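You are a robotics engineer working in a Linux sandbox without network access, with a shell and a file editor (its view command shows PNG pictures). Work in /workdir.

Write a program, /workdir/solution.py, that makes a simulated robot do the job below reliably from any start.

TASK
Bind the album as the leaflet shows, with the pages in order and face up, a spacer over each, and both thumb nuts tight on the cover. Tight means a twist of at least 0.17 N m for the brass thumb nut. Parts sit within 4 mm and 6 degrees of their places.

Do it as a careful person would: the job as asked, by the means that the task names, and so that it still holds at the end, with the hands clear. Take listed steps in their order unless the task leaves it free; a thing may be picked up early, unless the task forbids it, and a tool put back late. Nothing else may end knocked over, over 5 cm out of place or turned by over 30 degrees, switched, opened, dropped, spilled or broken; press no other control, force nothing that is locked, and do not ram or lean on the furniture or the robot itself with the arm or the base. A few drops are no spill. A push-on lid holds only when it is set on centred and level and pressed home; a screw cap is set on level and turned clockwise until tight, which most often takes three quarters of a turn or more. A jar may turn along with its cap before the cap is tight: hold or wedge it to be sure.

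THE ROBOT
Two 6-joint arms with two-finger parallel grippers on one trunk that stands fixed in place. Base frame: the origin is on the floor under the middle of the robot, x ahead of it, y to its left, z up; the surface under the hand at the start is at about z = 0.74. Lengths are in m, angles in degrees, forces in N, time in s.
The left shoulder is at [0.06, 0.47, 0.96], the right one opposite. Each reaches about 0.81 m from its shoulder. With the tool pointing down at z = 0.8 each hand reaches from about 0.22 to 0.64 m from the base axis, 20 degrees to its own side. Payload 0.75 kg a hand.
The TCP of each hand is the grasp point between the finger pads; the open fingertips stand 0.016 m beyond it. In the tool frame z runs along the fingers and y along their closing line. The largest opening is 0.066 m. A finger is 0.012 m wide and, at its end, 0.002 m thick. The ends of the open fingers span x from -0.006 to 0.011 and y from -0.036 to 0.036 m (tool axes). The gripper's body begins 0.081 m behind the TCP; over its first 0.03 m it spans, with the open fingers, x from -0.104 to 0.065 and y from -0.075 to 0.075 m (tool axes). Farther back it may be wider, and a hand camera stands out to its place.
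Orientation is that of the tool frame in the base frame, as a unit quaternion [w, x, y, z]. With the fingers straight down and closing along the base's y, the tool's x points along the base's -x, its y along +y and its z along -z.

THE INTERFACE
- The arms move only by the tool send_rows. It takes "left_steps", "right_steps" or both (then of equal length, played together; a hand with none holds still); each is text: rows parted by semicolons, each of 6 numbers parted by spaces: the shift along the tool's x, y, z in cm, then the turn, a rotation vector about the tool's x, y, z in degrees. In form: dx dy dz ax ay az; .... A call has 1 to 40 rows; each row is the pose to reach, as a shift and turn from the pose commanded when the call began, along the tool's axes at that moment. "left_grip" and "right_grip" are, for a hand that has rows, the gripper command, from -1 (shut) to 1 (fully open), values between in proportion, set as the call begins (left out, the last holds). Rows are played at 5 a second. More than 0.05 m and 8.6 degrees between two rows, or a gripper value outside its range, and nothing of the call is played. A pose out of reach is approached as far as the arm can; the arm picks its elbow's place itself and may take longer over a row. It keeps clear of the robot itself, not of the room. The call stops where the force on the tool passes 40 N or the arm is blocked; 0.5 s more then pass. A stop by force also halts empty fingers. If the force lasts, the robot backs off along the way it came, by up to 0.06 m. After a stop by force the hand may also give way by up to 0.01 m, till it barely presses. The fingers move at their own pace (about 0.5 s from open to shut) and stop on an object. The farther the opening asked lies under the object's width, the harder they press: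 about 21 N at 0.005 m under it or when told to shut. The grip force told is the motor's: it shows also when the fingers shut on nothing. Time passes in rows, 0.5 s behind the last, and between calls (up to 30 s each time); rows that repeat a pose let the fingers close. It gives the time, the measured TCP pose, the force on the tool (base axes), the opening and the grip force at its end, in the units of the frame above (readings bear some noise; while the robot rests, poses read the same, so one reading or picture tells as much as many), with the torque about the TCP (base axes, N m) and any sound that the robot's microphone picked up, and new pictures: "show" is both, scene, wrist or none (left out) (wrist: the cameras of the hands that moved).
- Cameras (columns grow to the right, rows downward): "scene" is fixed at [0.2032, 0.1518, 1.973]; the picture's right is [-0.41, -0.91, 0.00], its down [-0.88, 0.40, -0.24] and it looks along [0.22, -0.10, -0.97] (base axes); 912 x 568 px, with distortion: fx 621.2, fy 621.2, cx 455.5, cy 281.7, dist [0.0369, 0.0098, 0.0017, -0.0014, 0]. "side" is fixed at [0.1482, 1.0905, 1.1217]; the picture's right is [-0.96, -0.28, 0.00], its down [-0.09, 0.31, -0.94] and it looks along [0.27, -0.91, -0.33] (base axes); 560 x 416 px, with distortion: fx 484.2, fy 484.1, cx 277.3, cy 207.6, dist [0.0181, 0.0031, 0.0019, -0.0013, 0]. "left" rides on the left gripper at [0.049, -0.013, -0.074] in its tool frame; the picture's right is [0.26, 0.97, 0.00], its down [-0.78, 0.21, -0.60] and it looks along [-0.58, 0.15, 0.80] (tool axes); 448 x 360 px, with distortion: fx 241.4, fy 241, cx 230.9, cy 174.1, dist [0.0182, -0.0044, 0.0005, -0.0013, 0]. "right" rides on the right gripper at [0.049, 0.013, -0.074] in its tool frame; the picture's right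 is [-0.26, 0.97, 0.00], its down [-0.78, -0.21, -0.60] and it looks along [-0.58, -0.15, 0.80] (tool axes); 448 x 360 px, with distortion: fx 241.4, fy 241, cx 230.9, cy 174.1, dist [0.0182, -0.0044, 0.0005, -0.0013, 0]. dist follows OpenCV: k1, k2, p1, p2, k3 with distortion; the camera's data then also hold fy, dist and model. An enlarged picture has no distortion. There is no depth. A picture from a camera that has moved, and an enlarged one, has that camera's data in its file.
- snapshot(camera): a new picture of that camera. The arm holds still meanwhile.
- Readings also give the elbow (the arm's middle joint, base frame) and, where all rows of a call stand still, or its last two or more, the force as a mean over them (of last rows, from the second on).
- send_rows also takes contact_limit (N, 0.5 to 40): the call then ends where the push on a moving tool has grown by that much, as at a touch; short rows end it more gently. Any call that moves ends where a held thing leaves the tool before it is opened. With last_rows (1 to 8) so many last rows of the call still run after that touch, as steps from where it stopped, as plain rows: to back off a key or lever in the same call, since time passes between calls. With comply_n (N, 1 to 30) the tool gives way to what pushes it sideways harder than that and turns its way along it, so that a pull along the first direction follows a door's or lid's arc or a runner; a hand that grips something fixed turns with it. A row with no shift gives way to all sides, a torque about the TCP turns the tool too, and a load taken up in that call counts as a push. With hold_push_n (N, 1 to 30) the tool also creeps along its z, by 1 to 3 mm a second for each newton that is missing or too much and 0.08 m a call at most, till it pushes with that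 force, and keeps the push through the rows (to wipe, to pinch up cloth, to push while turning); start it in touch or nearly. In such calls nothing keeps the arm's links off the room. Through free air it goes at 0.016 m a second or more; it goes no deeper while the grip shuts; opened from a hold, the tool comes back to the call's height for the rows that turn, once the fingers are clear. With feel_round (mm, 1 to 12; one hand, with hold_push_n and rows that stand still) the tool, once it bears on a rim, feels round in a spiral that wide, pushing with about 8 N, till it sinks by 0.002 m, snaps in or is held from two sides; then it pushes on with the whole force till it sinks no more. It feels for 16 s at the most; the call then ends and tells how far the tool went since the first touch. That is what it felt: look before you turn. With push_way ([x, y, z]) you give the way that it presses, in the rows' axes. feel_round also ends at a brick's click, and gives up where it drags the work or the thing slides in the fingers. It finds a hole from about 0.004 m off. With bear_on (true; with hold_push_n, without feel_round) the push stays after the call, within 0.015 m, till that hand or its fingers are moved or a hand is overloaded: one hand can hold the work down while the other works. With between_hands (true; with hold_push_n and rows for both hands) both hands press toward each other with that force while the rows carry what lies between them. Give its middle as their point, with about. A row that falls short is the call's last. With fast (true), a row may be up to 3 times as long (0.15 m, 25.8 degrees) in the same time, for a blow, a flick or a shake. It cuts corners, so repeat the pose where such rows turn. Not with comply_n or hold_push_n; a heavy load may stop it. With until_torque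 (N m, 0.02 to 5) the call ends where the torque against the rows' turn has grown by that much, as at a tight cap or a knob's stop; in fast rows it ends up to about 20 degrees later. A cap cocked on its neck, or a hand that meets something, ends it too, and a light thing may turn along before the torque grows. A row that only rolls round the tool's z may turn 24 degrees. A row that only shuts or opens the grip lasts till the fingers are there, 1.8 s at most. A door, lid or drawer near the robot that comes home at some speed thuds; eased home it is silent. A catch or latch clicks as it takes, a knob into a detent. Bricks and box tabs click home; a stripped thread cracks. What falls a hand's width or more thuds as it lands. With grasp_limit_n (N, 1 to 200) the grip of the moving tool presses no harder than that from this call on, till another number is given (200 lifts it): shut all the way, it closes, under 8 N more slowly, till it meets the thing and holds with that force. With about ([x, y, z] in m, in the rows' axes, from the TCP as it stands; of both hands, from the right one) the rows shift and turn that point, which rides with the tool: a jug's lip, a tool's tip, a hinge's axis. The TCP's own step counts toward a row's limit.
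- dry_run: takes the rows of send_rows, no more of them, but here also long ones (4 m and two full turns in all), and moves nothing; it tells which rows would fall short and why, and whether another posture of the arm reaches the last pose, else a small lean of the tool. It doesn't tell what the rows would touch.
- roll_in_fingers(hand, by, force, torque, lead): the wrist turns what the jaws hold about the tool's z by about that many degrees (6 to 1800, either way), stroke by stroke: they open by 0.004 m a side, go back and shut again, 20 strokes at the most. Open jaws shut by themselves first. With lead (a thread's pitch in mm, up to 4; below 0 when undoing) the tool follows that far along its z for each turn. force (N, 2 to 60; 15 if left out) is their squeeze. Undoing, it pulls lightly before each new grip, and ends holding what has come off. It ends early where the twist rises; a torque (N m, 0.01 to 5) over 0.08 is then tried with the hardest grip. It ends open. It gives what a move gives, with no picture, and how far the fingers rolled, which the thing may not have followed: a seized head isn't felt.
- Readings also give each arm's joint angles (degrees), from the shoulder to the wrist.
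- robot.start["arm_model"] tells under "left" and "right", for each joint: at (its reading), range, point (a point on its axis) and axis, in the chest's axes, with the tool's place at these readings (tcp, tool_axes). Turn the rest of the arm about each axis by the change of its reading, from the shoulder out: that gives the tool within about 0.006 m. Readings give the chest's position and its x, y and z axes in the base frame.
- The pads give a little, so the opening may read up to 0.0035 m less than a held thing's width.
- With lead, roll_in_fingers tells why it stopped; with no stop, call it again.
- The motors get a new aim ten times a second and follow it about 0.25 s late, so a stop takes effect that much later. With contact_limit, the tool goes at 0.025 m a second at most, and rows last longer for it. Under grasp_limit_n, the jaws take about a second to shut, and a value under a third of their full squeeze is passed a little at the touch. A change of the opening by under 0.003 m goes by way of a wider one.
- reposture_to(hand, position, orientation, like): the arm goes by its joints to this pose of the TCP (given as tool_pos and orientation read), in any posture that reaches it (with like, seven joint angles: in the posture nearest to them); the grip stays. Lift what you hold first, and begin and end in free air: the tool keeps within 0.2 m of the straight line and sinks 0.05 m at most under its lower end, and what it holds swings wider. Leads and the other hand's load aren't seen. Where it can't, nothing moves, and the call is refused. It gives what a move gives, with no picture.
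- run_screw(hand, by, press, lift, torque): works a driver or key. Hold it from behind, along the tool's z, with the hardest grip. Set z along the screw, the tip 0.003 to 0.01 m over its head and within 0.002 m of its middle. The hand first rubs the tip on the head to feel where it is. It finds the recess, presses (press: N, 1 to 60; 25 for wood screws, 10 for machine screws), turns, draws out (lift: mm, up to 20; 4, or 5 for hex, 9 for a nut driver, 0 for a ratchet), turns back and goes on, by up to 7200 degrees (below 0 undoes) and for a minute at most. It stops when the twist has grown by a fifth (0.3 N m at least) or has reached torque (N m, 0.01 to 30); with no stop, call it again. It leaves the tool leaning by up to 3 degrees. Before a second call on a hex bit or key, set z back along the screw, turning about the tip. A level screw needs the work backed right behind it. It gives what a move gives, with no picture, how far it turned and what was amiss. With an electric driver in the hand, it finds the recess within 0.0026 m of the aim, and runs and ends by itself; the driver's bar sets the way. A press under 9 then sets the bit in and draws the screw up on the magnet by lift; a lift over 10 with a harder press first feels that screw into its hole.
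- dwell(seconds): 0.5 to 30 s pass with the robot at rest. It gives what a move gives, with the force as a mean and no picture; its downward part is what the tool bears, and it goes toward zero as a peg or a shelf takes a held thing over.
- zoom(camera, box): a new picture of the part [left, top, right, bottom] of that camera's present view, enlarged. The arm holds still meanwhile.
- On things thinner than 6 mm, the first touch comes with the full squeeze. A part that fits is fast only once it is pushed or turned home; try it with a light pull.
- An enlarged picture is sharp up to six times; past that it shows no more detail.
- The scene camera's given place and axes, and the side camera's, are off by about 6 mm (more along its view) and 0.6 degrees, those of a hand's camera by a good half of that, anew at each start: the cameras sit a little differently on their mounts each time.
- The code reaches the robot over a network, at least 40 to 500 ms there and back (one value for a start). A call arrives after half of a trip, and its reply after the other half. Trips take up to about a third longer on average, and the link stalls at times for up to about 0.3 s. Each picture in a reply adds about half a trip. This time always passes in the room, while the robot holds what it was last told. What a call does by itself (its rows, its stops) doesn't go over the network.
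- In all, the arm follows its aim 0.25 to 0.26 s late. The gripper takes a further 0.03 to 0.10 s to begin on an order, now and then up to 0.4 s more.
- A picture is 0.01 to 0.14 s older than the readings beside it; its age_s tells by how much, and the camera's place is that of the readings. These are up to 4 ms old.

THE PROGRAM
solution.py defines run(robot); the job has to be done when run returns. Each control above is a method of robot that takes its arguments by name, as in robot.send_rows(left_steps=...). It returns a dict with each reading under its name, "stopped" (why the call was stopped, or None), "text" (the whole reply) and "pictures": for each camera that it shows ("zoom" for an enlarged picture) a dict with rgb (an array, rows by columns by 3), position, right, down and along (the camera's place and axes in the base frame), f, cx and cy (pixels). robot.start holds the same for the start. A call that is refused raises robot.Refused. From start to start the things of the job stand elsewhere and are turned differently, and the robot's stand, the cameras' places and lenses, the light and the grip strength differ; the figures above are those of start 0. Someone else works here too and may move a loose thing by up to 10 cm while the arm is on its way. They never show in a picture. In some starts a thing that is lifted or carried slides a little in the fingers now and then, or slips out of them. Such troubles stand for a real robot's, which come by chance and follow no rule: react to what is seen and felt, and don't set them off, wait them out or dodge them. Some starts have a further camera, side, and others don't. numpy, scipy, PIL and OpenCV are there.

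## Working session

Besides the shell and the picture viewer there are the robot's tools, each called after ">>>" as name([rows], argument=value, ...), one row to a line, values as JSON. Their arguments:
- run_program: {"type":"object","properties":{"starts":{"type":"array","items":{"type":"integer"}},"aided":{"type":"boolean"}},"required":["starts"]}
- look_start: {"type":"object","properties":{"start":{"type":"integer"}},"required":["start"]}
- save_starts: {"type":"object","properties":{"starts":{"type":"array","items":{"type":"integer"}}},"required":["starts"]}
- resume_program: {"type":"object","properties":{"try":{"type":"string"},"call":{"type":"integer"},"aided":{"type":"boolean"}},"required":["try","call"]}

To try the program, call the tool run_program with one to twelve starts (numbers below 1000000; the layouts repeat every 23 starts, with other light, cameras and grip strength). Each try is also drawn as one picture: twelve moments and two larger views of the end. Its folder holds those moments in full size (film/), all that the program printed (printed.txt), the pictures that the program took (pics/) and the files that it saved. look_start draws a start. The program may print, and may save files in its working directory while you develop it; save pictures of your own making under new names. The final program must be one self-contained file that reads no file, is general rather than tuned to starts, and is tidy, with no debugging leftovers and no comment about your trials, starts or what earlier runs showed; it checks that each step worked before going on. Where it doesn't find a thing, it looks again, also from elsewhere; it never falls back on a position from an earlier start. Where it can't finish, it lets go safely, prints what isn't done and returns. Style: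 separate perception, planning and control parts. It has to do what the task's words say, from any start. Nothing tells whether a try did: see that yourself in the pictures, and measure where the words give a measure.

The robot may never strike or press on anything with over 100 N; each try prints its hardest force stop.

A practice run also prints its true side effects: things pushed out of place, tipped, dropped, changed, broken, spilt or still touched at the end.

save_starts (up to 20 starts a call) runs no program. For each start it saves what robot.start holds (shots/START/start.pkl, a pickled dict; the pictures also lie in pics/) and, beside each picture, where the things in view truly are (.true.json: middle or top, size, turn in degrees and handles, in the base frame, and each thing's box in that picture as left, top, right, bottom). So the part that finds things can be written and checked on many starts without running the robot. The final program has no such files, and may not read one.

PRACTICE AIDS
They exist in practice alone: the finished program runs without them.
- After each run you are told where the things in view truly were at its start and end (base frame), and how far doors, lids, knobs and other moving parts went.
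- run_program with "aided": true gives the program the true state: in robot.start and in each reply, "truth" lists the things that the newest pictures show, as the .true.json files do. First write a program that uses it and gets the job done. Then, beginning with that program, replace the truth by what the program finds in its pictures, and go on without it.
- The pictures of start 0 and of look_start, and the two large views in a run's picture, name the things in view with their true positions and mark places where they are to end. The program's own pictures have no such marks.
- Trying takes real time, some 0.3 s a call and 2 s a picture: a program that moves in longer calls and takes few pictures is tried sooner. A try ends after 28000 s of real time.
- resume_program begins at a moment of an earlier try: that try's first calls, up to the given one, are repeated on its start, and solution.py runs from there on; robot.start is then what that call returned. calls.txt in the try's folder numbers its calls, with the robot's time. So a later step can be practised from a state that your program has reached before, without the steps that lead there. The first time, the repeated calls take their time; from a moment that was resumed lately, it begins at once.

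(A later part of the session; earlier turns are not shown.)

```bash
cd /workdir; wc -l dev/src/*; cat dev/src/s4_plan.py
```

```text
   217 dev/src/s0_base.py
   175 dev/src/s1_parts.py
   242 dev/src/s2_vision.py
   201 dev/src/s3_find.py
   162 dev/src/s3x_sight.py
   333 dev/src/s4_plan.py
   178 dev/src/s5_arm.py
   305 dev/src/s6_job.py
   201 dev/src/s7_bind.py
   176 dev/src/s8_nuts.py
    44 dev/src/s9_main.py
  2234 total


# =============================================================================
# Planning: grasps and reach
# =============================================================================

WORKER, WATCHER = "right", "left"
LINKAGES = {side: Linkage(side) for side in (WORKER, WATCHER)}
WIDEST = 66 * MM
OVER_TABLE, OVER_POSTS = 0.04, 0.098
GRIPPER = np.array([[x, y, z] for x in (-0.107, 0.065) for y in (-0.075, 0.075) for z in (-0.097, -0.14)]
                   + [[0, y, 0] for y in (-0.04, 0.04)])
WRIST = np.array([[x, y, -0.097] for x in (-0.045, 0.05) for y in (-0.03, 0.03)]
                 + [[0, -0.075, -0.097], [0, 0.075, -0.097], [-0.06, 0, -0.17]])
BODY_FRONT, BODY_TOP = 0.195, 0.935
TIPPING = [shift(x, 0, z) @ DOWN for x, z in ((0.026, 0.045), (0.026, 0.017), (-0.008, 0.017), (-0.008, 0.045))]


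class Grasp:
    """A way to hold a part: the hand's pose in the part's frame, before and after the fingers shut."""

    def __init__(self, kind, grip, flip, tilt):
        point, way, self.width = grip
        self.tilt = tilt
        self.opening = min(WIDEST, self.width + (30 if kind is BACK else 18) * MM)
        lift = (0.7 + 3.3 * abs(np.sin(np.radians(tilt)))) * MM
        centring = shift(x=TIP[0, 3] if kind is NUT else 0)
        self.reach, self.hold = (shift(*point + lift * UP) @ turn(z=angle - 90 + flip) @ turn(y=tilt) @ DOWN @ centring
                                 for angle in (way, 0 if kind is SPACER else way))
        self.rough = kind is SPACER and (way != 0 or point.any())
        self.cost = (tilt / 20) ** 2 + abs(tilt) / 20
        if kind is SPACER:
            self.cost += abs(way) / 10 + (way / 25) ** 2 + (point[1] / 0.025) ** 2
        elif kind is not NUT:
            self.cost += 0.5 * abs(np.sin(np.radians(way)))


@functools.cache
def grasps_of(kind):
    return [Grasp(kind, grip, flip, tilt) for grip in kind.grips for flip in (0, 180)
            for tilt in (0, -10, 10, -18, 18, -26, 26, -33, 33, -40, -46)]


SLANTED = [Grasp(NUT, (0 * UP, way, 24 * MM), 0, 36) for way in range(90, 450, 15)]


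def strain(side, hands, leeway=0.0):
    """How awkward it is to work at hand poses; infinite where, with a leeway in degrees, they are out of reach."""
    linkage = LINKAGES[side]
    q = linkage.joints(hands)
    slack = np.minimum(linkage.slack(q), linkage.slack(linkage.joints(raised(hands, OVER_POSTS))) + 4) - 6
    cost = (2 / (1 + np.maximum(slack, 0) / 4) + (np.maximum(46 - q[..., 2], 0) / 6) ** 2
            + 4 * np.maximum(-slack, 0) + abs(q[..., 3]) / 60 + abs(q[..., 5]) / 200)
    return np.where(slack > -leeway, cost, np.inf)


def binding_grasps(kind, album):
    """The grasps with which the worker can bring a part to its place, and their costs, best first."""
    steepest = {BACK: 40, NUT: 0}.get(kind, 10)
    grasps = [grasp for grasp in grasps_of(kind) if abs(grasp.tilt) <= steepest and not grasp.rough]
    costs = strain(WORKER, raised(album, 0.01) @ np.array([grasp.hold for grasp in grasps]))
    ways = [(cost + 2 * grasp.cost, grasp) for cost, grasp in zip(costs, grasps) if cost < np.inf]
    return sorted(ways, key=lambda way: way[0])


def berth(side):
    """Where a hand waits, out of the scene camera's and the other arm's way."""
    outward = -LINKAGES[side].mirror
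    return shift(0.12, 0.78 * outward, 0.97) @ turn(z=80 * outward) @ DOWN


def overlook(side, point):
    """A hand's pose for looking down on a point of the table."""
    shoulder = LINKAGES[side].shoulder[:2]
    x, y = point[:2] - shoulder
    return (flat(*shoulder, np.degrees(np.arctan2(y, x)), TABLE + 0.17)
            @ shift(np.clip(np.hypot(x, y) - 0.06, 0.2, 0.46)) @ turn(y=8) @ DOWN)


def scan_points():
    """Hands, and points for them to look at, that cover the table."""
    return [(side, np.array([x, y * linkage.mirror])) for side, linkage in LINKAGES.items()
            for x, y in ((0.25, -0.14), (0.35, -0.06), (0.44, -0.2), (0.51, -0.38), (0.52, -0.51), (0.31, -0.4))]


def watch_pose(album):
    """Where the watching hand holds its camera to see the posts from the spine's side, and the cost."""
    linkage = LINKAGES[WATCHER]
    sight = shift(0, 0, POST_TOP - 0.012)
    camera = turn(y=90 + 35) @ shift(z=-0.28) @ turn(y=17) @ turn(z=14.85) @ shift(-0.0464, 0.013, 0.0896)
    offsets = np.array([0, -10, 10, -20, 20, -30, 30])
    hands = np.array([album @ sight @ turn(z=angle) @ camera for angle in offsets])
    slack = linkage.slack(linkage.joints(hands)) - 8
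    cost = np.where(slack > 0, 2 / (1 + np.maximum(slack, 0) / 4), 100 - slack) + (offsets / 20) ** 2
    return hands[cost.argmin()], cost.min()


# =============================================================================
# Planning: room on the table
# =============================================================================

Move = collections.namedtuple("Move", "thing side grasp pose")


def points_on(thing, sunk=0.0):
    """Points on the rim of a thing, sunk by some depth, on its ornament and along the posts of the back."""
    kind = thing.kind
    rim = Outline().loop(kind.body / MM, (thing.top - sunk) / MM, 6).rows[:, :3]
    ornament = kind.outline.rows[kind.outline.rows[:, 2] > kind.thickness + MM, :3]
    posts = [[0, y * MM, z] for y in POSTS for z in np.arange(0.02, POST_TOP + 0.005, 0.008) if kind is BACK]
    return carry(thing.pose, np.r_[rim, ornament, np.reshape(posts, (-1, 3))])


def touches(hand, opening, points, margin=5 * MM):
    """Whether the gripper comes near any of some points."""
    x, y, z = carry(inverse(hand), points).T
    depth = -z
    fingers = ((depth > -MM) & (depth < 0.1) & (abs(y) < opening / 2 + 3 * MM + np.minimum(0.6 * depth, 0.028) + margin)
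               & (x > -6 * MM - 0.37 * np.minimum(depth, 0.062) - margin)
               & (x < 6 * MM + 0.22 * np.minimum(depth, 0.05) + margin))
    body = (depth > 0.088 - margin) & (x > -0.107 - margin) & (x < 0.065 + margin) & (abs(y) < 0.075 + margin)
    return (fingers | body).any()


def gaps_to(polygon, kind, poses):
    """How far a part at each pose stays from a convex polygon."""
    def beyond(convex, points):
        normals, offsets = sides_of(convex)
        return ((points[..., :2] @ normals.T).min(1) - offsets).max(1)

    body = box(*np.c_[kind.body.min(0), kind.body.max(0)].ravel())
    ours = np.c_[body, np.zeros(4), np.ones(4)] @ poses.transpose(0, 2, 1)
    theirs = (polygon - poses[:, None, :2, 3]) @ poses[:, :2, :2]
    return np.maximum(beyond(polygon, ours), beyond(body, theirs))


def spread_out(values, slope):
    """The least sequence over the values that changes by no more than a slope, with a step to spare."""
    index = np.arange(len(values))
    apart = np.maximum(abs(index - index[:, None]) - 1, 0)
    return np.maximum((np.array(values) - slope * apart).max(1), 0)


class Planner:
    """Chooses what to move next, how and where, among the things on the table."""

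    CLEARING, REGRASP, HANDOVER = 9.0, 12.0, 30.0

    def __init__(self, table):
        self.table = table
        self.things, self.album = [], None
        self.mishaps = collections.Counter()
        sites = np.array([flat(table.near + x, y, yaw) for x in np.arange(0.07, 0.24, 0.01)
                          for y in np.arange(-0.25, -0.139, 0.01) for yaw in (-90, -80, -70, -60)])
        reach = length(sites[:, :2, 3] - LINKAGES[WORKER].shoulder[:2])
        costs = ((reach - 0.45) / 0.04) ** 2 + ((sites[:, 1, 3] + 0.21) / 0.04) ** 2 + [watch_pose(s)[1] for s in sites]
        fit = costs < costs.min() + 5
        self.sites, self.site_costs = sites[fit], costs[fit]

    @property
    def standing(self):
        """Everything on the table."""
        return self.things + ([self.album] if self.album else [])

    @property
    def site(self):
        return self.album.pose if self.album else self.sites[self.site_costs.argmin()]

    def leaflet_gap(self, points):
        """How far some points stay in front of the leaflet, which leans back."""
        return distance_to(self.table.leaflet, points - np.outer(points[:, 2] - TABLE, [0.45, 0, 0])).min()

    def in_the_way(self, hand, grasp, thing, clouds):
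        """The things that the gripper meets at a pose, or None if it meets what cannot be moved."""
        wrist = carry(hand, np.r_[WRIST, WRIST - 0.04 * UP])
        other_post = [[0, -grasp.hold[1, 3], z] for z in np.arange(0.02, POST_TOP + 0.005, 0.008)]
        if (self.leaflet_gap(carry(hand, GRIPPER)) < 8 * MM
                or ((wrist[:, 0] < BODY_FRONT) & (wrist[:, 2] < BODY_TOP)).any()
                or thing.kind is BACK and touches(grasp.hold, grasp.opening, other_post)):
            return None
        return [other for other in clouds if other is not thing and touches(hand, grasp.opening, clouds[other])]

    def ways_to_pick(self, side, thing, ways, fixed, leeway=0.0):
        """Of some grasps with costs, those with which an arm can take a thing: (cost, grasp, things in the way)."""
        clouds = {other: points_on(other, 12 * MM * thing.fallen)
                  for other in self.standing if length(other.middle - thing.middle) < 0.3}
        hands = thing.pose @ np.reshape([grasp.reach for _, grasp in ways], (-1, 4, 4))
        found = []
        for (cost, grasp), hand, effort in zip(ways, hands, strain(side, hands, leeway)):
            others = self.in_the_way(hand, grasp, thing, clouds) if effort < np.inf else None
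            if others is not None and not any(other in fixed for other in others):
                cost += effort + 3 * self.mishaps[grasp] + self.CLEARING * len(others)
                found.append((cost, grasp, [] if thing.fallen else others))
        return sorted(found, key=lambda way: way[0])

    def spots(self, kind):
        """Poses all over the near part of the table."""
        xs = self.table.near + np.arange(0.03, 0.42, 0.015)
        ys = np.arange(self.table.right + 0.03, self.table.left - 0.03, 0.02)
        turns = np.array([turn(z=yaw) @ shift(*-kind.middle) for yaw in range(0, 360, 30 if kind is NUT else 15)])
        return (np.array([shift(x, y, TABLE) for x in xs for y in ys])[:, None] @ turns).reshape(-1, 4, 4)

    def outlook(self, kind, poses, soon):
        """How much work is left for a part that lies at each pose; unless wanted soon, it leaves the middle free."""
        middles = poses[:, :2, :3] @ kind.middle + poses[:, :2, 3]
        outward = middles - LINKAGES[WORKER].shoulder[:2]
        cost = self.HANDOVER + 20 * length(outward)
        near = length(outward) < 0.7
        stretched = poses[near]
        stretched[:, :2, 3] += 0.012 * unit(outward[near])
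        plain = [(self.REGRASP + grasp.cost, grasp) for grasp in grasps_of(kind)
                 if grasp.tilt in (0, -18, 18) and not grasp.rough]
        for ways in (binding_grasps(kind, self.site), plain):
            for extra, grasp in ways[::len(ways) // 16 + 1]:
                cost[near] = np.minimum(cost[near], extra + strain(WORKER, stretched @ grasp.hold))
        nearest = np.min([length(middles - linkage.shoulder[:2]) for linkage in LINKAGES.values()], axis=0)
        cost += 150 * np.maximum(nearest - 0.58, 0)
        return cost + (0 if soon else 5) * ((abs(middles[:, 1]) < 0.16) & (middles[:, 0] < 0.52))

    def best_hop(self, thing, poses, costs, fixed, may_clear):
        """The cheapest pick and place to one of some poses, and the things to clear away first."""
        kind = thing.kind
        room = (30 if kind is NUT else 20) * MM
        corners = np.c_[kind.body, 0 * kind.body[:, 0], 1 + 0 * kind.body[:, 0]] @ poses.transpose(0, 2, 1)
        free = self.table.holds(corners, 0.025 if kind in (NUT, SPACER) else 0.004).all(1)
        for polygon in [self.table.leaflet] + [other.footprint for other in fixed]:
            free &= gaps_to(polygon, kind, poses) > room + 15 * MM
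        poses, costs = poses[free], costs[free]
        others = [other for other in self.things if other is not thing and other not in fixed]
        gaps = np.reshape([gaps_to(other.footprint, kind, poses) - room - (10 * MM if other.kind is NUT else 0)
                           for other in others], (len(others), len(poses))).T
        clearing = self.CLEARING if may_clear and not thing.fallen else np.inf
        costs = (costs + length(poses[:, :2, 3] - thing.pose[:2, 3])
                 + np.where(gaps < 0, clearing, np.exp(-abs(gaps) / 0.015)).sum(1))
        options = []
        for side, linkage in LINKAGES.items():
            reach = length(poses[:, :2, :3] @ kind.middle + poses[:, :2, 3] - linkage.shoulder[:2])
            rough_costs = costs + 60 * np.maximum(reach - 0.56, 0)
            spots = np.argsort(rough_costs)[:2500]
            spots = spots[rough_costs[spots] < np.inf]
            ways = [(grasp.cost, grasp) for grasp in grasps_of(kind)]
            for cost, grasp, met in self.ways_to_pick(side, thing, ways, fixed if may_clear else self.standing, 4)[:24]:
                totals = cost + costs[spots] + strain(side, poses[spots] @ grasp.hold)
                options += [(totals[i], side, grasp, spots[i], met)
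                            for i in np.argsort(totals)[:20] if totals[i] < np.inf]
        clouds = {other: points_on(other) for other in self.standing}
        for _, side, grasp, spot, met in sorted(options, key=lambda option: option[0]):
            cleared = met + [other for other, gap in zip(others, gaps[spot]) if gap < 0 and other not in met]
            met = self.in_the_way(poses[spot] @ grasp.hold, grasp, thing, clouds)
            if met is not None and all(other in cleared for other in met):
                return Move(thing, side, grasp, poses[spot]), cleared
        return None, []

    def first_move(self, thing, poses=None, costs=None, fixed=(), depth=0):
        """The first move on a thing's way to a better pose: its own, or that of a thing in the way."""
        if poses is None:
            poses = self.spots(thing.kind)
            costs = self.outlook(thing.kind, poses, soon=depth == 0)
        fixed = list(fixed) + ([self.album] if self.album else [])
        for _ in range(4):
            move, others = self.best_hop(thing, poses, costs, fixed, may_clear=depth < 2)
            if not others:
                return move
            kept = fixed + [thing, Thing(thing.kind, move.pose)]
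            moves = [self.first_move(other, fixed=kept, depth=depth + 1) for other in others]
            if all(moves):
                return moves[0]
            fixed += [other for other, move in zip(others, moves) if move is None]
        return None

    def direct_move(self, kind):
        """The pick, with no pose to place at, that takes a part of a kind straight to the posts, if there is one."""
        ways = [(cost, Move(thing, WORKER, grasp, None)) for thing in self.things if thing.kind is kind is not BACK
                for cost, grasp, _ in self.ways_to_pick(WORKER, thing, binding_grasps(kind, self.site), self.standing)]
        return min(ways, key=lambda way: way[0])[1] if ways else None

    def rescue(self):
        """A move that takes a fallen thing off what it lies on, if there is one."""
        return next(filter(None, (self.first_move(thing) for thing in self.things if thing.fallen)), None)

    def next_move(self, kind):
        """The next move on the way of the back to its site, or of another kind to the posts."""
        things = sorted((thing for thing in self.things if thing.kind is kind),
                        key=lambda thing: length(thing.middle - LINKAGES[WORKER].shoulder))
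        to_site = (self.first_move(thing, self.sites, self.site_costs) for thing in things if kind is BACK)
        for move in itertools.chain([self.direct_move(kind)], to_site, map(self.first_move, things)):
            if move:
                return move
        raise Trouble(f"no {kind.name} can be reached")

    def upending_move(self, nut):
        """A move that stands a nut on its rim, and the spot, whose x points away from the nut's upper face."""
        picks = self.ways_to_pick(WORKER, nut, [(0, grasp) for grasp in SLANTED], self.standing)
        on_rim = shift(z=NUT.radius) @ turn(y=-88) @ shift(z=-4.5 * MM) @ SLANTED[0].hold
        hands = [on_rim, *TIPPING]
        spots = self.spots(NUT)
        others = [other for other in self.standing if other is not nut]
        polygons = [self.table.leaflet] + [other.footprint for other in others]
        room = np.min([gaps_to(polygon, NUT, spots) for polygon in polygons], 0)
        costs = sum(strain(WORKER, spots @ hand) for hand in hands) + 100 * np.maximum(0.1 - room, 0)
        fit = (costs < np.inf) & (room > 0.04) & self.table.holds(spots[:, :2, 3], 0.08)
        clouds = {other: points_on(other) for other in others}
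        for spot in spots[fit][np.argsort(costs[fit])]:
            if picks and all(self.in_the_way(spot @ hand, SLANTED[0], nut, clouds) == [] for hand in hands):
                return Move(nut, WORKER, picks[0][1], spot @ on_rim @ inverse(picks[0][1].hold)), spot
        raise Trouble("there is no room to turn the nut over")

    def is_site(self, move):
        return move.thing.kind is BACK and (self.sites == move.pose).all((1, 2)).any()

    def route(self, side, start, goal, load=None):
        """Hand poses from one pose to another: low over the table, clear of the posts and the leaflet.

        load holds the corners of a held part, in the hand's frame.
        """
        shape = GRIPPER if load is None else np.r_[GRIPPER, load]
        height = OVER_POSTS if load is None else OVER_TABLE + 0.1 * length(load).max()

        def lowest(pose):
            return carry(pose, shape)[:, 2].min() - TABLE

        def lift(pose):
            points = carry(pose, shape)
            low = points[points[:, 2] < TABLE + OVER_POSTS, :2]
            tall = [thing for thing in self.standing if thing.kind is BACK and not thing.held]
            near = len(low) and any(gaps_to(np.r_[low, low + MM], BACK, thing.pose[None]) < 0.04 for thing in tall)
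            return OVER_POSTS - lowest(pose) if near else 0.0

        poses = LINKAGES[side].swing(*(raised(pose, max(0.0, height - lowest(pose))) for pose in (start, goal)))
        pulls = spread_out([0.025 - self.leaflet_gap(carry(pose, shape)) for pose in poses], 0.02)
        drawn_back = [shift(x=-pull) @ pose for pull, pose in zip(pulls, poses)]
        lifts = spread_out([lift(pose) for pose in drawn_back], 0.025)
        return [raised(poses[0], lifts[0]), *map(raised, drawn_back, lifts), raised(poses[-1], lifts[-1]), goal]
```

```bash
cd /workdir; cat dev/src/s1_parts.py; tail -30 runs/048_start131/say.txt; echo; tail -30 runs/048_start133/say.txt
```

```text
# =============================================================================
# The parts
# =============================================================================

def box(x0, x1, y0, y1):
    return np.array([[x0, y0], [x1, y0], [x1, y1], [x0, y1]], float)


def ring(x, y, radii, corners=20, phase=0.0):
    """A polygon round a point; several radii take turns."""
    angles = np.radians(phase) + np.arange(corners) * 2 * np.pi / corners
    return [x, y] + np.resize(radii, corners)[:, None] * np.c_[np.cos(angles), np.sin(angles)]


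class Outline:
    """Points along a part's edges. Corners are given in mm."""

    def __init__(self):
        self.rows = np.zeros((0, 9))
        self.rods = []

    def edge(self, start, end, spacing, side=(0, 0, 0)):
        """A straight edge; with a side, it shows only from that side."""
        start, end = np.array(start, float), np.array(end, float)
        count = max(1, int(length(end - start) / spacing))
        points = start + np.outer((np.arange(count) + 0.5) / count, end - start)
        rest = np.tile(np.r_[unit(end - start), side], (count, 1))
        self.rows = np.r_[self.rows, np.c_[points * MM, rest]]
        return self

    def loop(self, corners, z, spacing=2.5, side=0):
        """A level polygon whose edges count from outside (side 1), from inside (-1) or always."""
        for a, b in zip(corners, np.roll(corners, -1, 0)):
            self.edge([*a, z], [*b, z], spacing, side * np.array([b[1] - a[1], a[0] - b[0], 0]))
        return self

    def rod(self, x, y, radius, heights):
        """An upright cylinder, whose flanks depend on the point of view."""
        self.rods.append((np.array([[x, y, z] for z in heights]) * MM, radius * MM))
        return self

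    def seen_from(self, eye):
        points, tangents, sides = np.split(self.rows, 3, axis=1)
        facing = ((eye - points) * sides).sum(1) >= 0
        for axis, radius in self.rods:
            flank = radius * unit(np.cross(eye - axis[0], UP))
            points = np.r_[points, axis + flank, axis - flank]
            tangents = np.r_[tangents, np.tile(UP, (2 * len(axis), 1))]
            facing = np.r_[facing, np.ones(2 * len(axis), bool)]
        return points, tangents, facing


class Kind:
    """What one kind of part looks like and where it is gripped.

    A part's frame lies on its underside, midway between its holes, with x
    away from the spine. Lengths are given in mm and kept in m.
    """

    def __init__(self, name, body, thickness, height, paint, grips, period=360):
        self.name, self.period, self.paints = name, period, [paint]
        self.body = body * MM
        self.thickness, self.height = thickness * MM, height * MM
        self.grips = [(np.array(point) * MM, way, width * MM) for point, way, width in grips]
        self.middle = np.r_[(self.body.min(0) + self.body.max(0)) / 2, 0.0]
        self.radius = length(self.body - self.middle[:2]).max()
        self.outline = Outline().loop(body, thickness, side=0 if thickness > 5 else -1).loop(body, 0, side=1)

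    def with_holes(self):
        for y in POSTS:
            self.outline.loop(ring(0, y, 3.1, 12), self.thickness / MM)
        return self


POSTS = (-32, 32)
POST_TOP = 73 * MM
MAT, WOOD, BLUE, DARK = (66, 65, 63), (212, 178, 125), (55, 73, 103), (25, 22, 20)


def page(name, colour, photo, tab, ornament, ways):
    body = np.r_[box(-14, 138, -54, 54)[:2], box(138, 151, tab - 9, tab + 9), box(-14, 138, -54, 54)[2:]]
    paint = [(body, colour), (box(12.5, 62.5, -33, 41), (235, 232, 225)), (box(14.5, 60.5, -31, 4), photo[0]),
             (box(14.5, 60.5, 4, 39), photo[1]), (ornament, WOOD)]
    grips = [((86 + out * np.cos(np.radians(way)), out * np.sin(np.radians(way)), 2), way, width)
             for way, width, out in ways]
    kind = Kind(name + " page", body, 2, 11, paint, grips).with_holes()
    kind.outline.loop(ornament, 11)
    return kind


HOUSE = np.array([[71, -15], [101, -15], [101, 5], [86, 18], [71, 5]], float)
PAGES = [
    page("orange", (238, 142, 58), ((70, 50, 80), (170, 100, 85)), -41, ring(86, 0, 16, 32),
         [(way, 32, 0) for way in range(0, 180, 20)]),
    page("green", (90, 160, 86), ((85, 115, 65), (185, 195, 210)), -20, HOUSE, [(0, 30, 0), (90, 33, 1.5)]),
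    page("purple", (150, 92, 178), ((45, 40, 42), (55, 45, 48)), 0, ring(86, 0, (19, 11.5), 10, 90),
         [(way, 33, 2.5) for way in range(18, 360, 72)]),
    page("yellow", (240, 218, 75), ((130, 180, 170), (140, 180, 220)), 20, ring(86, 0, 18, 6),
         [(way, 31, 0) for way in (30, 90, 150)]),
    page("pink", (238, 155, 172), ((90, 125, 65), (180, 190, 205)), 41, ring(86, 0, (18, 16, 13, 16), 24),
         [(way, 31, 0) for way in (30, 90, 150)]),
]

BOARD, PLAQUE, LINING = box(-15.7, 139.7, -55.7, 55.7), box(44, 106, -17, 17), box(15, 135, -50, 50)
STRIPS = box(23, 134, 32, 44.5), box(23, 134, -44.5, -32)
COVER = Kind("cover", BOARD, 5, 14, [(BOARD, BLUE), (PLAQUE, WOOD)] + [(s, (230, 140, 165)) for s in STRIPS],
             [((66, 0, 5), 90, 34)]).with_holes()
COVER.outline.loop(PLAQUE, 14).loop(STRIPS[0], 5).loop(STRIPS[1], 5)

BACK = Kind("back", BOARD, 5, 73, [(BOARD, BLUE), (LINING, (228, 215, 180))],
            [((0, y, 22), way, 5) for y in POSTS for way in range(-60, 61, 20)])
BACK.outline.loop(LINING, 5)
for post in POSTS:
    BACK.outline.rod(0, post, 2.5, range(8, 64, 4))

BAR = box(-11, 11, -54, 54)
SPACER = Kind("spacer", BAR, 9, 9, [(BAR, (175, 140, 98))] + [(ring(0, y, 3.1), DARK) for y in POSTS],
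              [((0, y, 0), way, (22 + 12 * abs(np.sin(np.radians(way)))) / np.cos(np.radians(way)))
               for y in (0, -30, 30) for way in (0, -20, 20, -38, 38, -50, 50)], period=180).with_holes()
for corner in BAR:
    SPACER.outline.edge([*corner, 0.5], [*corner, 8.5], 1.0, [corner[0], 0, 0])

DISC, BORE = ring(0, 0, 12, 32), ring(0, 0, 2.65, 16)
NUT = Kind("nut", DISC, 12, 12, [(DISC, (135, 102, 42)), (BORE, DARK)],
           [((0, 0, 2), way, 24) for way in range(0, 180, 15)], period=0)
NUT.paints.append([(DISC, (255, 240, 150)), (BORE, (70, 55, 25))])
NUT.outline = Outline().loop(DISC, 12, 1.0).loop(DISC, 3, 1.0, side=1).loop(BORE, 12)

STACK = [kind for sheet in PAGES for kind in (sheet, SPACER)] + [COVER]
KIT = [BACK] + STACK + [NUT, NUT]


def level_of(count):
    """The height of the stack with so many parts on the back."""
    return BACK.thickness + sum(kind.thickness for kind in STACK[:count])


def album_outline(count, whole):
    """The edges of the back and its posts under so many parts; if whole, also those of the parts."""
    outline = Outline().loop(BOARD, 4.7, 1.5, side=-1).loop(BOARD, 0.3, 1.5, side=1)
    for y in POSTS:
        outline.rod(0, y, 2.38, np.arange(level_of(count) / MM + 1.5, 72.5, 0.6))
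        outline.loop(ring(0, y, 2.2, 12), 72.8, side=-1)
    if count == 0:
        outline.loop(LINING, 5)
    for index, kind in enumerate(STACK[:count] if whole else []):
        outline.rows = np.r_[outline.rows, kind.outline.rows + np.eye(9)[2] * level_of(index)]
    return outline


def block(kind, pose, margin):
    """The box that a part fills, grown by a margin in mm."""
    low, high = kind.body.min(0) / MM, kind.body.max(0) / MM
    return pose, (*low - margin, -margin), (*high + margin, kind.thickness / MM + margin)


def finger_outline(opening):
    """The edges of both fingers that stand out in the hand's own camera."""
    outline = Outline()
    for side in (1, -1):
        tip = np.array([0.0, side * opening / 2 / MM, 0.0])
        inner, outer = np.array([-0.349, 0.095 * side, -1]), np.array([0.202, 0.431 * side, -1])
        heel, toe = tip + [-4.85, 0, 0], tip + [4.95, 1.93 * side, 0]
        outline.edge(tip + [-3, 0, 0], tip + [3, 0, 0], 0.6)
        outline.edge(heel + 2 * inner, heel + 20 * inner, 1.0).edge(toe + 2 * outer, toe + 14 * outer, 0.8)
    return outline


def finger_corners(opening, side):
    """Corners round one finger, in the hand's frame."""
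    corners = np.array([[6, -1, 1], [-6, -1, 1], [6, 3, 1], [-6, 3, 1], [12, 9, -16], [-19, 2, -38],
                        [12, 45, -30], [0, 60, -45], [-25, 50, -60], [-29, 4, -62]])
    return (corners * MM + [0, opening / 2, 0]) * [1, side, 1]
[370] post True [ 3.3 -2.   3.1  3.5] [-0.6  1.1  0.4  0.4  0.2 -1.6]
[371] sight spacer share 0.98 0.72 rel [ 2.3  0.1 83.6  0.1 -0.2  1.4] surprise [ 0.3 -0.6 -2.7  0.2 -0.3 -0.4] album [-0.  -0.1  0.1  0.4]
[373] sight spacer share 0.98 0.73 rel [-1.7  1.9 81.4  0.5  0.4 -0.3] surprise [-1.1  1.7  1.9  0.3  0.3 -0.4] album [-0.  -0.3  0.1  0.1]
[374]   settle [[-0.95, -0.61, -2.03], [-0.96, -0.87, -2.26]]
[375]   settle [[-0.15, -0.18, 0.08], [-0.15, -0.17, -0.17]]
[377] sight spacer share 1.00 0.66 rel [-0.9 -0.  69.4 -0.4  0.1  0.1] surprise [-0.6 -0.2  1.  -0.1  0.1  0.2] album [ 0.  -0.6 -0.6 -0.1]
[379] sight spacer share 0.93 0.68 rel [-1.6 -0.1 62.   0.  -0.   0.1] surprise [-1.2  0.3  0.6 -0.2 -0.4  0.1] album [-0.3 -0.8 -0.8  0. ]
[383] sight spacer share 0.96 0.64 rel [ 0.  -0.5 50.6  0.3  0.3  0.4] surprise [ 0.  -0.5 -0.4  0.3  0.3  0.4] album [0.2 1.1 1.  0. ]
[383] CHECKPOINT threading the cover
[387] map album 0.78 [-0.2  0.7  0.   0.   0.   0.2]
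[387] map 3 of 3 []
[387] TROUBLE threading the cover no cover can be reached 
[390] map album 0.78 [-0.1  0.7  0.   0.   0.   0.2]
[390] map 3 of 3 []
[390] TROUBLE threading the cover no cover can be reached 
[393] map album 0.78 [-0.1  0.7  0.   0.   0.   0.2]
[393] map 3 of 3 []
[393] TROUBLE threading the cover no cover can be reached 
[396] map album 0.78 [-0.1  0.7  0.   0.   0.   0.2]
[396] map 3 of 3 []
[396] TROUBLE threading the cover no cover can be reached 
[399] map album 0.78 [-0.1  0.7  0.   0.   0.   0.2]
[399] map 3 of 3 []
[399] TROUBLE threading the cover no cover can be reached 
[402] map album 0.78 [-0.1  0.7  0.   0.   0.   0.2]
[402] map 3 of 3 []
[402] TROUBLE threading the cover no cover can be reached 
[405] map album 0.78 [-0.1  0.7  0.   0.   0.   0.2]
[405] map 3 of 3 []
[405] real 866.9345121383667

[334] sight pink page share 0.95 0.88 rel [-0.3 -0.9 66.9 -0.3  0.  -0.3] surprise [-0.1  0.1  0.5 -0.2 -0.  -0.4] album [ 0.4  0.9 -0.1  0.4]
[336] sight pink page share 0.92 0.91 rel [-1.5  0.4 61.4  0.   0.4  0.1] surprise [ 0.1 -0.3 -0.3  0.   0.2  0.2] album [-0.2 -0.3 -0.  -0.1]
[340] sight pink page share 0.94 0.87 rel [-0.1 -0.2 49.  -0.1  0.5 -0.4] surprise [-0.1 -0.2  0.  -0.1  0.5 -0.4] album [0.  0.1 0.1 0.2]
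[340] CHECKPOINT threading the spacer
[344] map album 0.85 [-1.5  1.7  0.   0.   0.  -0.5]
[344] map 4 of 4 []
[344] move spacer right tilt -40 rough [ 0.728 -0.244] -> (array([ 0.522, -0.39 ]), 0)
[345] look right spacer grid True quality 1.77 moved [ 2.8 -2.7  0.   0.  -0.  -0. ] err [-0.7 -5.2 -4.3  4.1]
[346] look right spacer grid True quality 1.78 moved [ 0.7  0.4  0.   0.  -0.   0. ] err [-2.3 -5.3 -4.4  3.8]
[348] grasp off [ 1.9 -2.7  1.7  0.3 -0.1 -0.4]
[349] closed 0.0 25.4 off [ 2.4 -1.9  1.8  0.1 -0.1 -0.2]
[349] TROUBLE threading the spacer the fingers missed the spacer 
[355] map album 0.85 [-1.2  1.5  0.   0.   0.  -0.5]
[355] map 4 of 4 []
[355] TROUBLE threading the spacer no spacer can be reached 
[358] map album 0.85 [-1.2  1.6  0.   0.   0.  -0.5]
[358] map 4 of 4 []
[358] TROUBLE threading the spacer no spacer can be reached 
[361] map album 0.85 [-1.3  1.6  0.   0.   0.  -0.5]
[361] map 4 of 4 []
[361] TROUBLE threading the spacer no spacer can be reached 
[364] map album 0.85 [-1.3  1.6  0.   0.   0.  -0.5]
[364] map 4 of 4 []
[364] TROUBLE threading the spacer no spacer can be reached 
[367] map album 0.85 [-1.3  1.6  0.   0.   0.  -0.5]
[367] map 4 of 4 []
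[367] TROUBLE threading the spacer no spacer can be reached 
[370] map album 0.85 [-1.3  1.6  0.   0.   0.  -0.6]
[370] map 4 of 4 []
[370] real 693.6108260154724
```

```bash
cd /workdir; cat dev/src/s6_job.py; cat dev/src/s9_main.py
```

```text
# =============================================================================
# Control: handling parts on the table
# =============================================================================

class Bench:
    """Both arms, the table and the loose parts on it."""

    def __init__(self, robot):
        self.robot = robot
        self.arms = {side: Arm(robot, side) for side in LINKAGES}
        self.drifts = {side: [] for side in LINKAGES}
        self.loose, self.ghosts = list(KIT), []
        self.scene = self.planner = self.move = self.lost = None
        self.mapped = False
        self.count = 0

    @property
    def album(self):
        return self.planner.album

    def set_up(self):
        """Calibrates the hand cameras against the wall and maps the table."""
        for arm in self.arms.values():
            for pitch in (80, 95, 65):
                arm.reposture(shift(0.40, arm.linkage.shoulder[1], 1.15) @ turn(y=-pitch) @ DOWN)
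                picture = self.robot.zoom(camera=arm.side, box=[110, 55, 350, 248])["pictures"]["zoom"]
                mount, share = camera_mount(View(picture, arm.mount), arm.read("opening"))
                say("mount", arm.side, "%.2f" % share, mmdeg(offset(arm.mount, mount)))  # DEV
                if share > 0.8:
                    arm.mount = mount
                    break
            arm.reposture(berth(arm.side))
        view = View(self.robot.snapshot(camera="scene")["pictures"]["scene"])
        camera = pose_from_grid(view)
        self.scene = view.pose = view.pose if camera is None else camera
        self.planner = Planner(Table(view))
        say("table", camera is not None, np.round([self.planner.table.near, self.planner.table.left, self.planner.table.right, self.planner.table.leaflet[:, 0].min()], 3))  # DEV
        self.map_things(view)

    def park(self, *sides):
        for side in sides or self.arms:
            if length(place_of(self.arms[side].pose) - place_of(berth(side))) > 0.06:
                self.travel(self.arms[side], berth(side), grip=WIDEST)

    def map_things(self, view=None):
        """Finds the loose parts with the scene camera; those that it misses stay on the map until a hand does too."""
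        if view is None:
            self.park()
            view = View(self.robot.snapshot(camera="scene")["pictures"]["scene"], self.scene)
        if self.album:
            self.map_album(view)
        fallen = [thing for thing in self.planner.things if thing.fallen]
        known = fallen + ([self.album] if self.album else [])
        seen = survey(view, self.planner.table, self.missing(fallen), known, self.ghosts)
        things = fallen + seen
        for old in self.planner.things:
            if not old.fallen and old.kind in self.missing(things) and all(overlap(old, new) < 0.2 for new in seen):
                things.append(old)
        self.planner.things, self.mapped = things, True
        say("map", len(things), "of", len(self.loose), [(t.kind.name, round(t.score, 2)) for t in things if t.score < 0.62])  # DEV
        note("map", view=view, things=[(t.kind.name, t.pose, t.score) for t in things])  # DEV

    def map_album(self, view):
        """Follows the album, by its uppermost broad part, if that has clearly moved."""
        album = self.album
        count = max(index for index, kind in enumerate(KIT[:self.count + 1]) if kind is not SPACER)
        kind, level = KIT[count], level_of(count) - KIT[count].thickness
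        yaws = yaw_of(album.pose) + np.arange(-75, 76, 5)
        match = search(view, kind, album.middle, (0.16, 0.16), yaws, z=TABLE + level)[0]
        pose = fit_outline(view, kind.outline, match.pose, LYING, (2, 1.5, 1))[0]
        pose = shift(*self.drift(WORKER)) @ flat(*pose[:2, 3], yaw_of(pose))
        change = offset(album.pose, pose)
        say("map album %.2f" % match.score, mmdeg(change))  # DEV
        if match.score > 0.6 and (length(change[:2]) > 0.008 or abs(change[5]) > 2.5):
            self.planner.album = Thing(BACK, pose)
            self.album.top = album.top

    def drift(self, side):
        """How far an arm's positions lie from the scene camera's."""
        return np.median(self.drifts[side] or [(0, 0)], axis=0)

    def missing(self, things):
        """The kinds of the loose parts that are not among some things."""
        return list((collections.Counter(self.loose) - collections.Counter(t.kind for t in things)).elements())

    def look_down(self, side, point):
        """A hand camera's view of a point on the table from above."""
        self.park(*(other for other in self.arms if other != side))
        self.travel(self.arms[side], overlook(side, point), grip=WIDEST, show="wrist")
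        return self.arms[side].take_bearings()

    def scan(self):
        """Looks for missing parts with the hand cameras, from places all over the table."""
        planner = self.planner
        for side, point in scan_points():
            if not self.missing(planner.things):
                break
            view = self.look_down(side, point)
            planner.things += survey(view, planner.table, self.missing(planner.things), planner.standing,
                                     region=(point, (0.26, 0.26)))
            say("scan", side, [k.name for k in self.missing(planner.things)])  # DEV
            note("scan", view=view)  # DEV

    def twins_of(self, thing):
        """The poses of the other parts that look like a thing, on the table or on the posts."""
        poses = [other.pose for other in self.planner.things if other.kind is thing.kind and other is not thing]
        if self.album and thing.kind is NUT:
            poses += [self.album.pose @ shift(0, y * MM, self.album.top) for y in POSTS]
        if thing.kind is KIT[self.count] is SPACER:
            poses.append(self.album.pose @ shift(z=self.album.top - thing.top))
        return poses

    def find_lost(self):
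        """Looks for a thing where it fell, from several sides, and notes whether it lies on something."""
        (thing, side), self.lost = self.lost, None
        others = [other for other in self.planner.standing if other is not thing]
        guesses = resting_poses(thing.kind, thing.middle, others)
        for aside in ((0, 0, 0), (0.06, 0.04, 0), (-0.04, -0.06, 0)):
            view = self.look_down(side, thing.middle + aside)
            for twin in self.twins_of(thing):
                view.hide(carry(twin, np.c_[1.2 * thing.kind.body, np.full(len(thing.kind.body), thing.top)]))
            pose, quality = spot_fallen(view, thing.kind, guesses, 0.12)
            say("find lost", thing.kind.name, "quality %.2f" % quality, mmdeg(offset(thing.pose, pose)), "z %.1f lean %.1f" % ((carry(pose, thing.kind.middle)[2] - TABLE) / MM, lean_of(pose)))  # DEV
            note("fallen", view=view, kind=thing.kind.name, pose=pose, before=thing.pose, others=[(o.kind.name, o.pose, o.top) for o in others], count=self.count)  # DEV
            if quality > 1.0:
                thing.pose, thing.score = pose, 0.0
                thing.fallen = any(gaps_to(other.footprint, thing.kind, pose[None]) < 0.01 for other in others)
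                if not thing.fallen:
                    thing.pose = flat(*pose[:2, 3], yaw_of(pose))
                return
        self.planner.things.remove(thing)

    def travel(self, arm, goal, load=None, **options):
        arm.move(*self.planner.route(arm.side, arm.pose, goal, load), step=0.045, far=True, **options)

    def carry_to(self, goal, **options):
        """Travels with the held thing."""
        thing, side, grasp, _ = self.move
        body = np.c_[thing.kind.body, np.zeros(len(thing.kind.body))]
        self.travel(self.arms[side], goal, carry(inverse(grasp.hold), body), **options)
        if not self.holds(self.arms[side], grasp):
            raise Trouble(f"the {thing.kind.name} slipped out")

    def look(self, arm, thing, spread):
        """Places a thing anew from the hand camera's newest picture; gives how far it lay from the map's pose."""
        view = arm.take_bearings()
        if thing.fallen:
            pose, quality = spot_fallen(view, thing.kind, [thing.pose], spread, np.arange(-9, 10, 3))
        else:
            pose, quality = spot(view, thing, spread)
        say("look", arm.side, thing.kind.name, "grid", view.levelled, "quality %.2f" % quality, "moved", mmdeg(offset(thing.pose, pose)), "err", mmdeg(arm.error)[2:])  # DEV
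        note("look", view=view, kind=thing.kind.name, pose=pose, before=thing.pose, q=arm.q, error=arm.error, side=arm.side)  # DEV
        if thing.fallen and quality < 1.0:
            self.lost = thing, arm.side
            raise Trouble(f"the {thing.kind.name} does not lie as it seemed")
        if not thing.fallen and quality < 1.15:
            self.planner.things.remove(thing)
            self.ghosts.append(thing)
            raise Trouble(f"the {thing.kind.name} is not where it was")
        change = offset(thing.pose, pose)
        thing.pose = pose
        return change

    def pick(self, move):
        """Takes a thing, guided by the hand's camera. Gives its hold, or None if the thing calls for a new plan."""
        thing, side, grasp, goal = move
        arm = self.arms[side]
        if side == WATCHER:
            self.park(WORKER)
        elif goal is not None or thing.middle[1] > -0.24:
            self.park(WATCHER)
        self.planner.mishaps[grasp] += 1
        for height, spread in zip((0.11, 0.06) if thing.kind is BACK else (0.08, 0.03), (0.03, 0.008)):
            hover = thing.pose @ grasp.reach @ shift(z=-height)
            if spread > 0.01:
                self.travel(arm, hover, grip=WIDEST, show="wrist")
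            else:
                arm.move(hover, show="wrist")
            change = self.look(arm, thing, spread)
            if (length(change[:3]) > spread or length(change[3:]) > 8
                    or arm.linkage.slack(arm.joints_at(thing.pose @ grasp.reach)) < 1):
                return None
            if spread > 0.01 and thing.score:
                self.drifts[side].append(change[:2])
        if goal is None and thing.kind is NUT and lies_collar_up(arm.view(), thing.pose):
            self.turn_over(thing)
            return None
        hand = thing.pose @ grasp.reach
        arm.move(hand @ shift(z=-0.016), grip=grasp.opening)
        arm.move(hand, step=0.006)
        say("grasp off", mmdeg(offset(hand, arm.pose)))  # DEV
        self.mapped = False
        arm.set_grip(0.0, rows=4)
        say("closed", arm.read("opening"), arm.read("finger_force"), "off", mmdeg(offset(hand, arm.pose)))  # DEV
        if not self.holds(arm, grasp):
            raise Trouble(f"the fingers missed the {thing.kind.name}")
        self.planner.mishaps[grasp] -= 1
        self.move, thing.held = move, True
        return inverse(thing.pose) @ arm.pose

    @staticmethod
    def holds(arm, grasp):
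        return (1.5 * MM if grasp.width < 10 * MM else 16 * MM) < arm.read("opening") < grasp.width + 5 * MM

    def let_go(self):
        thing, side, grasp, _ = self.move
        self.move, thing.held = None, False
        self.arms[side].set_grip(grasp.opening)

    def place(self, pose):
        """Carries the held thing to a pose on the table and lets go."""
        thing, side, grasp, _ = self.move
        arm, hand = self.arms[side], pose @ grasp.hold
        self.carry_to(raised(hand, 0.02))
        arm.move(raised(hand, -1.5 * MM), step=0.006)
        say("placed", arm.read("opening"), mmdeg(offset(hand, arm.pose)))  # DEV
        thing.fallen &= pose is thing.pose
        thing.pose, thing.score = pose, 0.0
        self.let_go()
        arm.move(raised(hand, 0.03))

    def turn_over(self, nut):
        """Stands a nut on its rim and, with the fingertips, tips it on to its other face."""
        arm = self.arms[WORKER]
        move, spot = self.planner.upending_move(nut)
        hold = self.pick(move)
        if hold is None:
            return
        self.place(raised(move.pose, -2.5 * MM) @ hold @ inverse(move.grasp.hold))
        nut.pose = spot @ shift(-0.016)
        self.travel(arm, spot @ TIPPING[0], grip=10 * MM, show="wrist")
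        note("rim", view=arm.view(), pose=spot)  # DEV
        arm.take_bearings()
        arm.move(*(spot @ hand for hand in TIPPING), step=0.008)

    def fetch(self, kind):
        """Moves things until the back lies at its site, or the worker holds another kind ready for the posts."""
        for _ in range(16):
            if kind in self.missing(self.planner.things) and not any(t.kind is kind for t in self.planner.things):
                self.map_things()
                self.scan()
            move = self.planner.rescue() or (self.planner.next_move if self.mapped else self.planner.direct_move)(kind)
            if move is None:
                self.map_things()
                continue
            say("move", move.thing.kind.name, move.side, "tilt", move.grasp.tilt, "rough" * int(move.grasp.rough), np.round(move.thing.middle[:2], 3), "->", None if move.pose is None else (np.round(move.pose[:2, 3], 3), round(yaw_of(move.pose))))  # DEV
            hold = self.pick(move)
            if hold is None:
                continue
            if move.pose is None:
                return hold
            self.place(shift(*self.drift(move.side)) @ move.pose)
            if self.planner.is_site(move):
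                return hold
        raise Trouble(f"the {kind.name} cannot be brought within reach")

    def use_up(self, thing):
        """Takes a thing off the list of loose parts."""
        if thing in self.planner.things:
            self.planner.things.remove(thing)
        self.loose.remove(thing.kind)

    def set_out_back(self):
        """Brings the back to where both arms can work on it."""
        if self.missing(self.planner.things):
            self.scan()
        self.fetch(BACK)
        self.planner.album = next(thing for thing in self.planner.things if thing.kind is BACK)
        self.use_up(self.album)

    def put_back(self):
        """Puts the thing in the hand back where it lay, or notes where it has left the hand."""
        thing, side, grasp, _ = self.move
        arm = self.arms[side]
        if self.holds(arm, grasp):
            with contextlib.suppress(Trouble):
                self.place(thing.pose)
        if self.move:
            thing.pose, self.lost = arm.pose @ inverse(grasp.hold), (thing, side)
            self.let_go()

    def stand_down(self):
        """Frees the hands and takes them out of the way."""
        for side in (WATCHER, WORKER):
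            arm = self.arms[side]
            if self.move and self.move.side == side:
                self.put_back()
            if arm.read("opening") < 40 * MM:
                arm.set_grip(44 * MM)
            with contextlib.suppress(Stopped):
                self.park(side)
            if arm.pose[2, 3] < TABLE + OVER_POSTS:
                arm.move(raised(arm.pose, OVER_POSTS))
            arm.reposture(berth(side))
        self.mapped = False

    def recover(self):
        """Clears the hands away after a step has failed, and sees how things lie."""
        self.stand_down()
        if self.lost:
            self.find_lost()
        if self.planner:
            self.map_things()


# =============================================================================
# The job
# =============================================================================

def steps_of(bench):
    binder, fastener = Binder(bench), Fastener(bench)
    return ([("mapping the table", bench.set_up), ("setting out the back", bench.set_out_back)]
            + [(f"threading the {kind.name}", functools.partial(binder.add, kind)) for kind in STACK]
            + [("fastening a nut", functools.partial(fastener.fasten, y)) for y in POSTS]
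            + [("checking a nut", functools.partial(fastener.check, y)) for y in 2 * POSTS])


def work(bench, steps):
    """Takes the steps in order, each in several attempts; gives the names of those that are not done."""
    troubles = (Trouble, bench.robot.Refused, ValueError, cv2.error)

    def insist(action):
        for _ in range(3):
            with contextlib.suppress(*troubles):
                return action()
            say("stand down failed")  # DEV

    for index, (name, step) in enumerate(steps):
        checkpoint(name, (bench, steps[index:]))  # DEV
        for _ in range(6):
            try:
                step()
                break
            except troubles as trouble:
                print(f"While {name}: {trouble}")
                say("TROUBLE", name, trouble, "" if isinstance(trouble, Trouble) else traceback.format_exc())  # DEV
                insist(bench.recover)
        else:
            return [name for name, _ in steps[index:]]
    insist(bench.stand_down)
    return []


def run(robot):
    bench = Bench(robot)
    undone = work(bench, steps_of(bench))
    print("Not done: " + ", ".join(undone) if undone else "The album is bound.")
```

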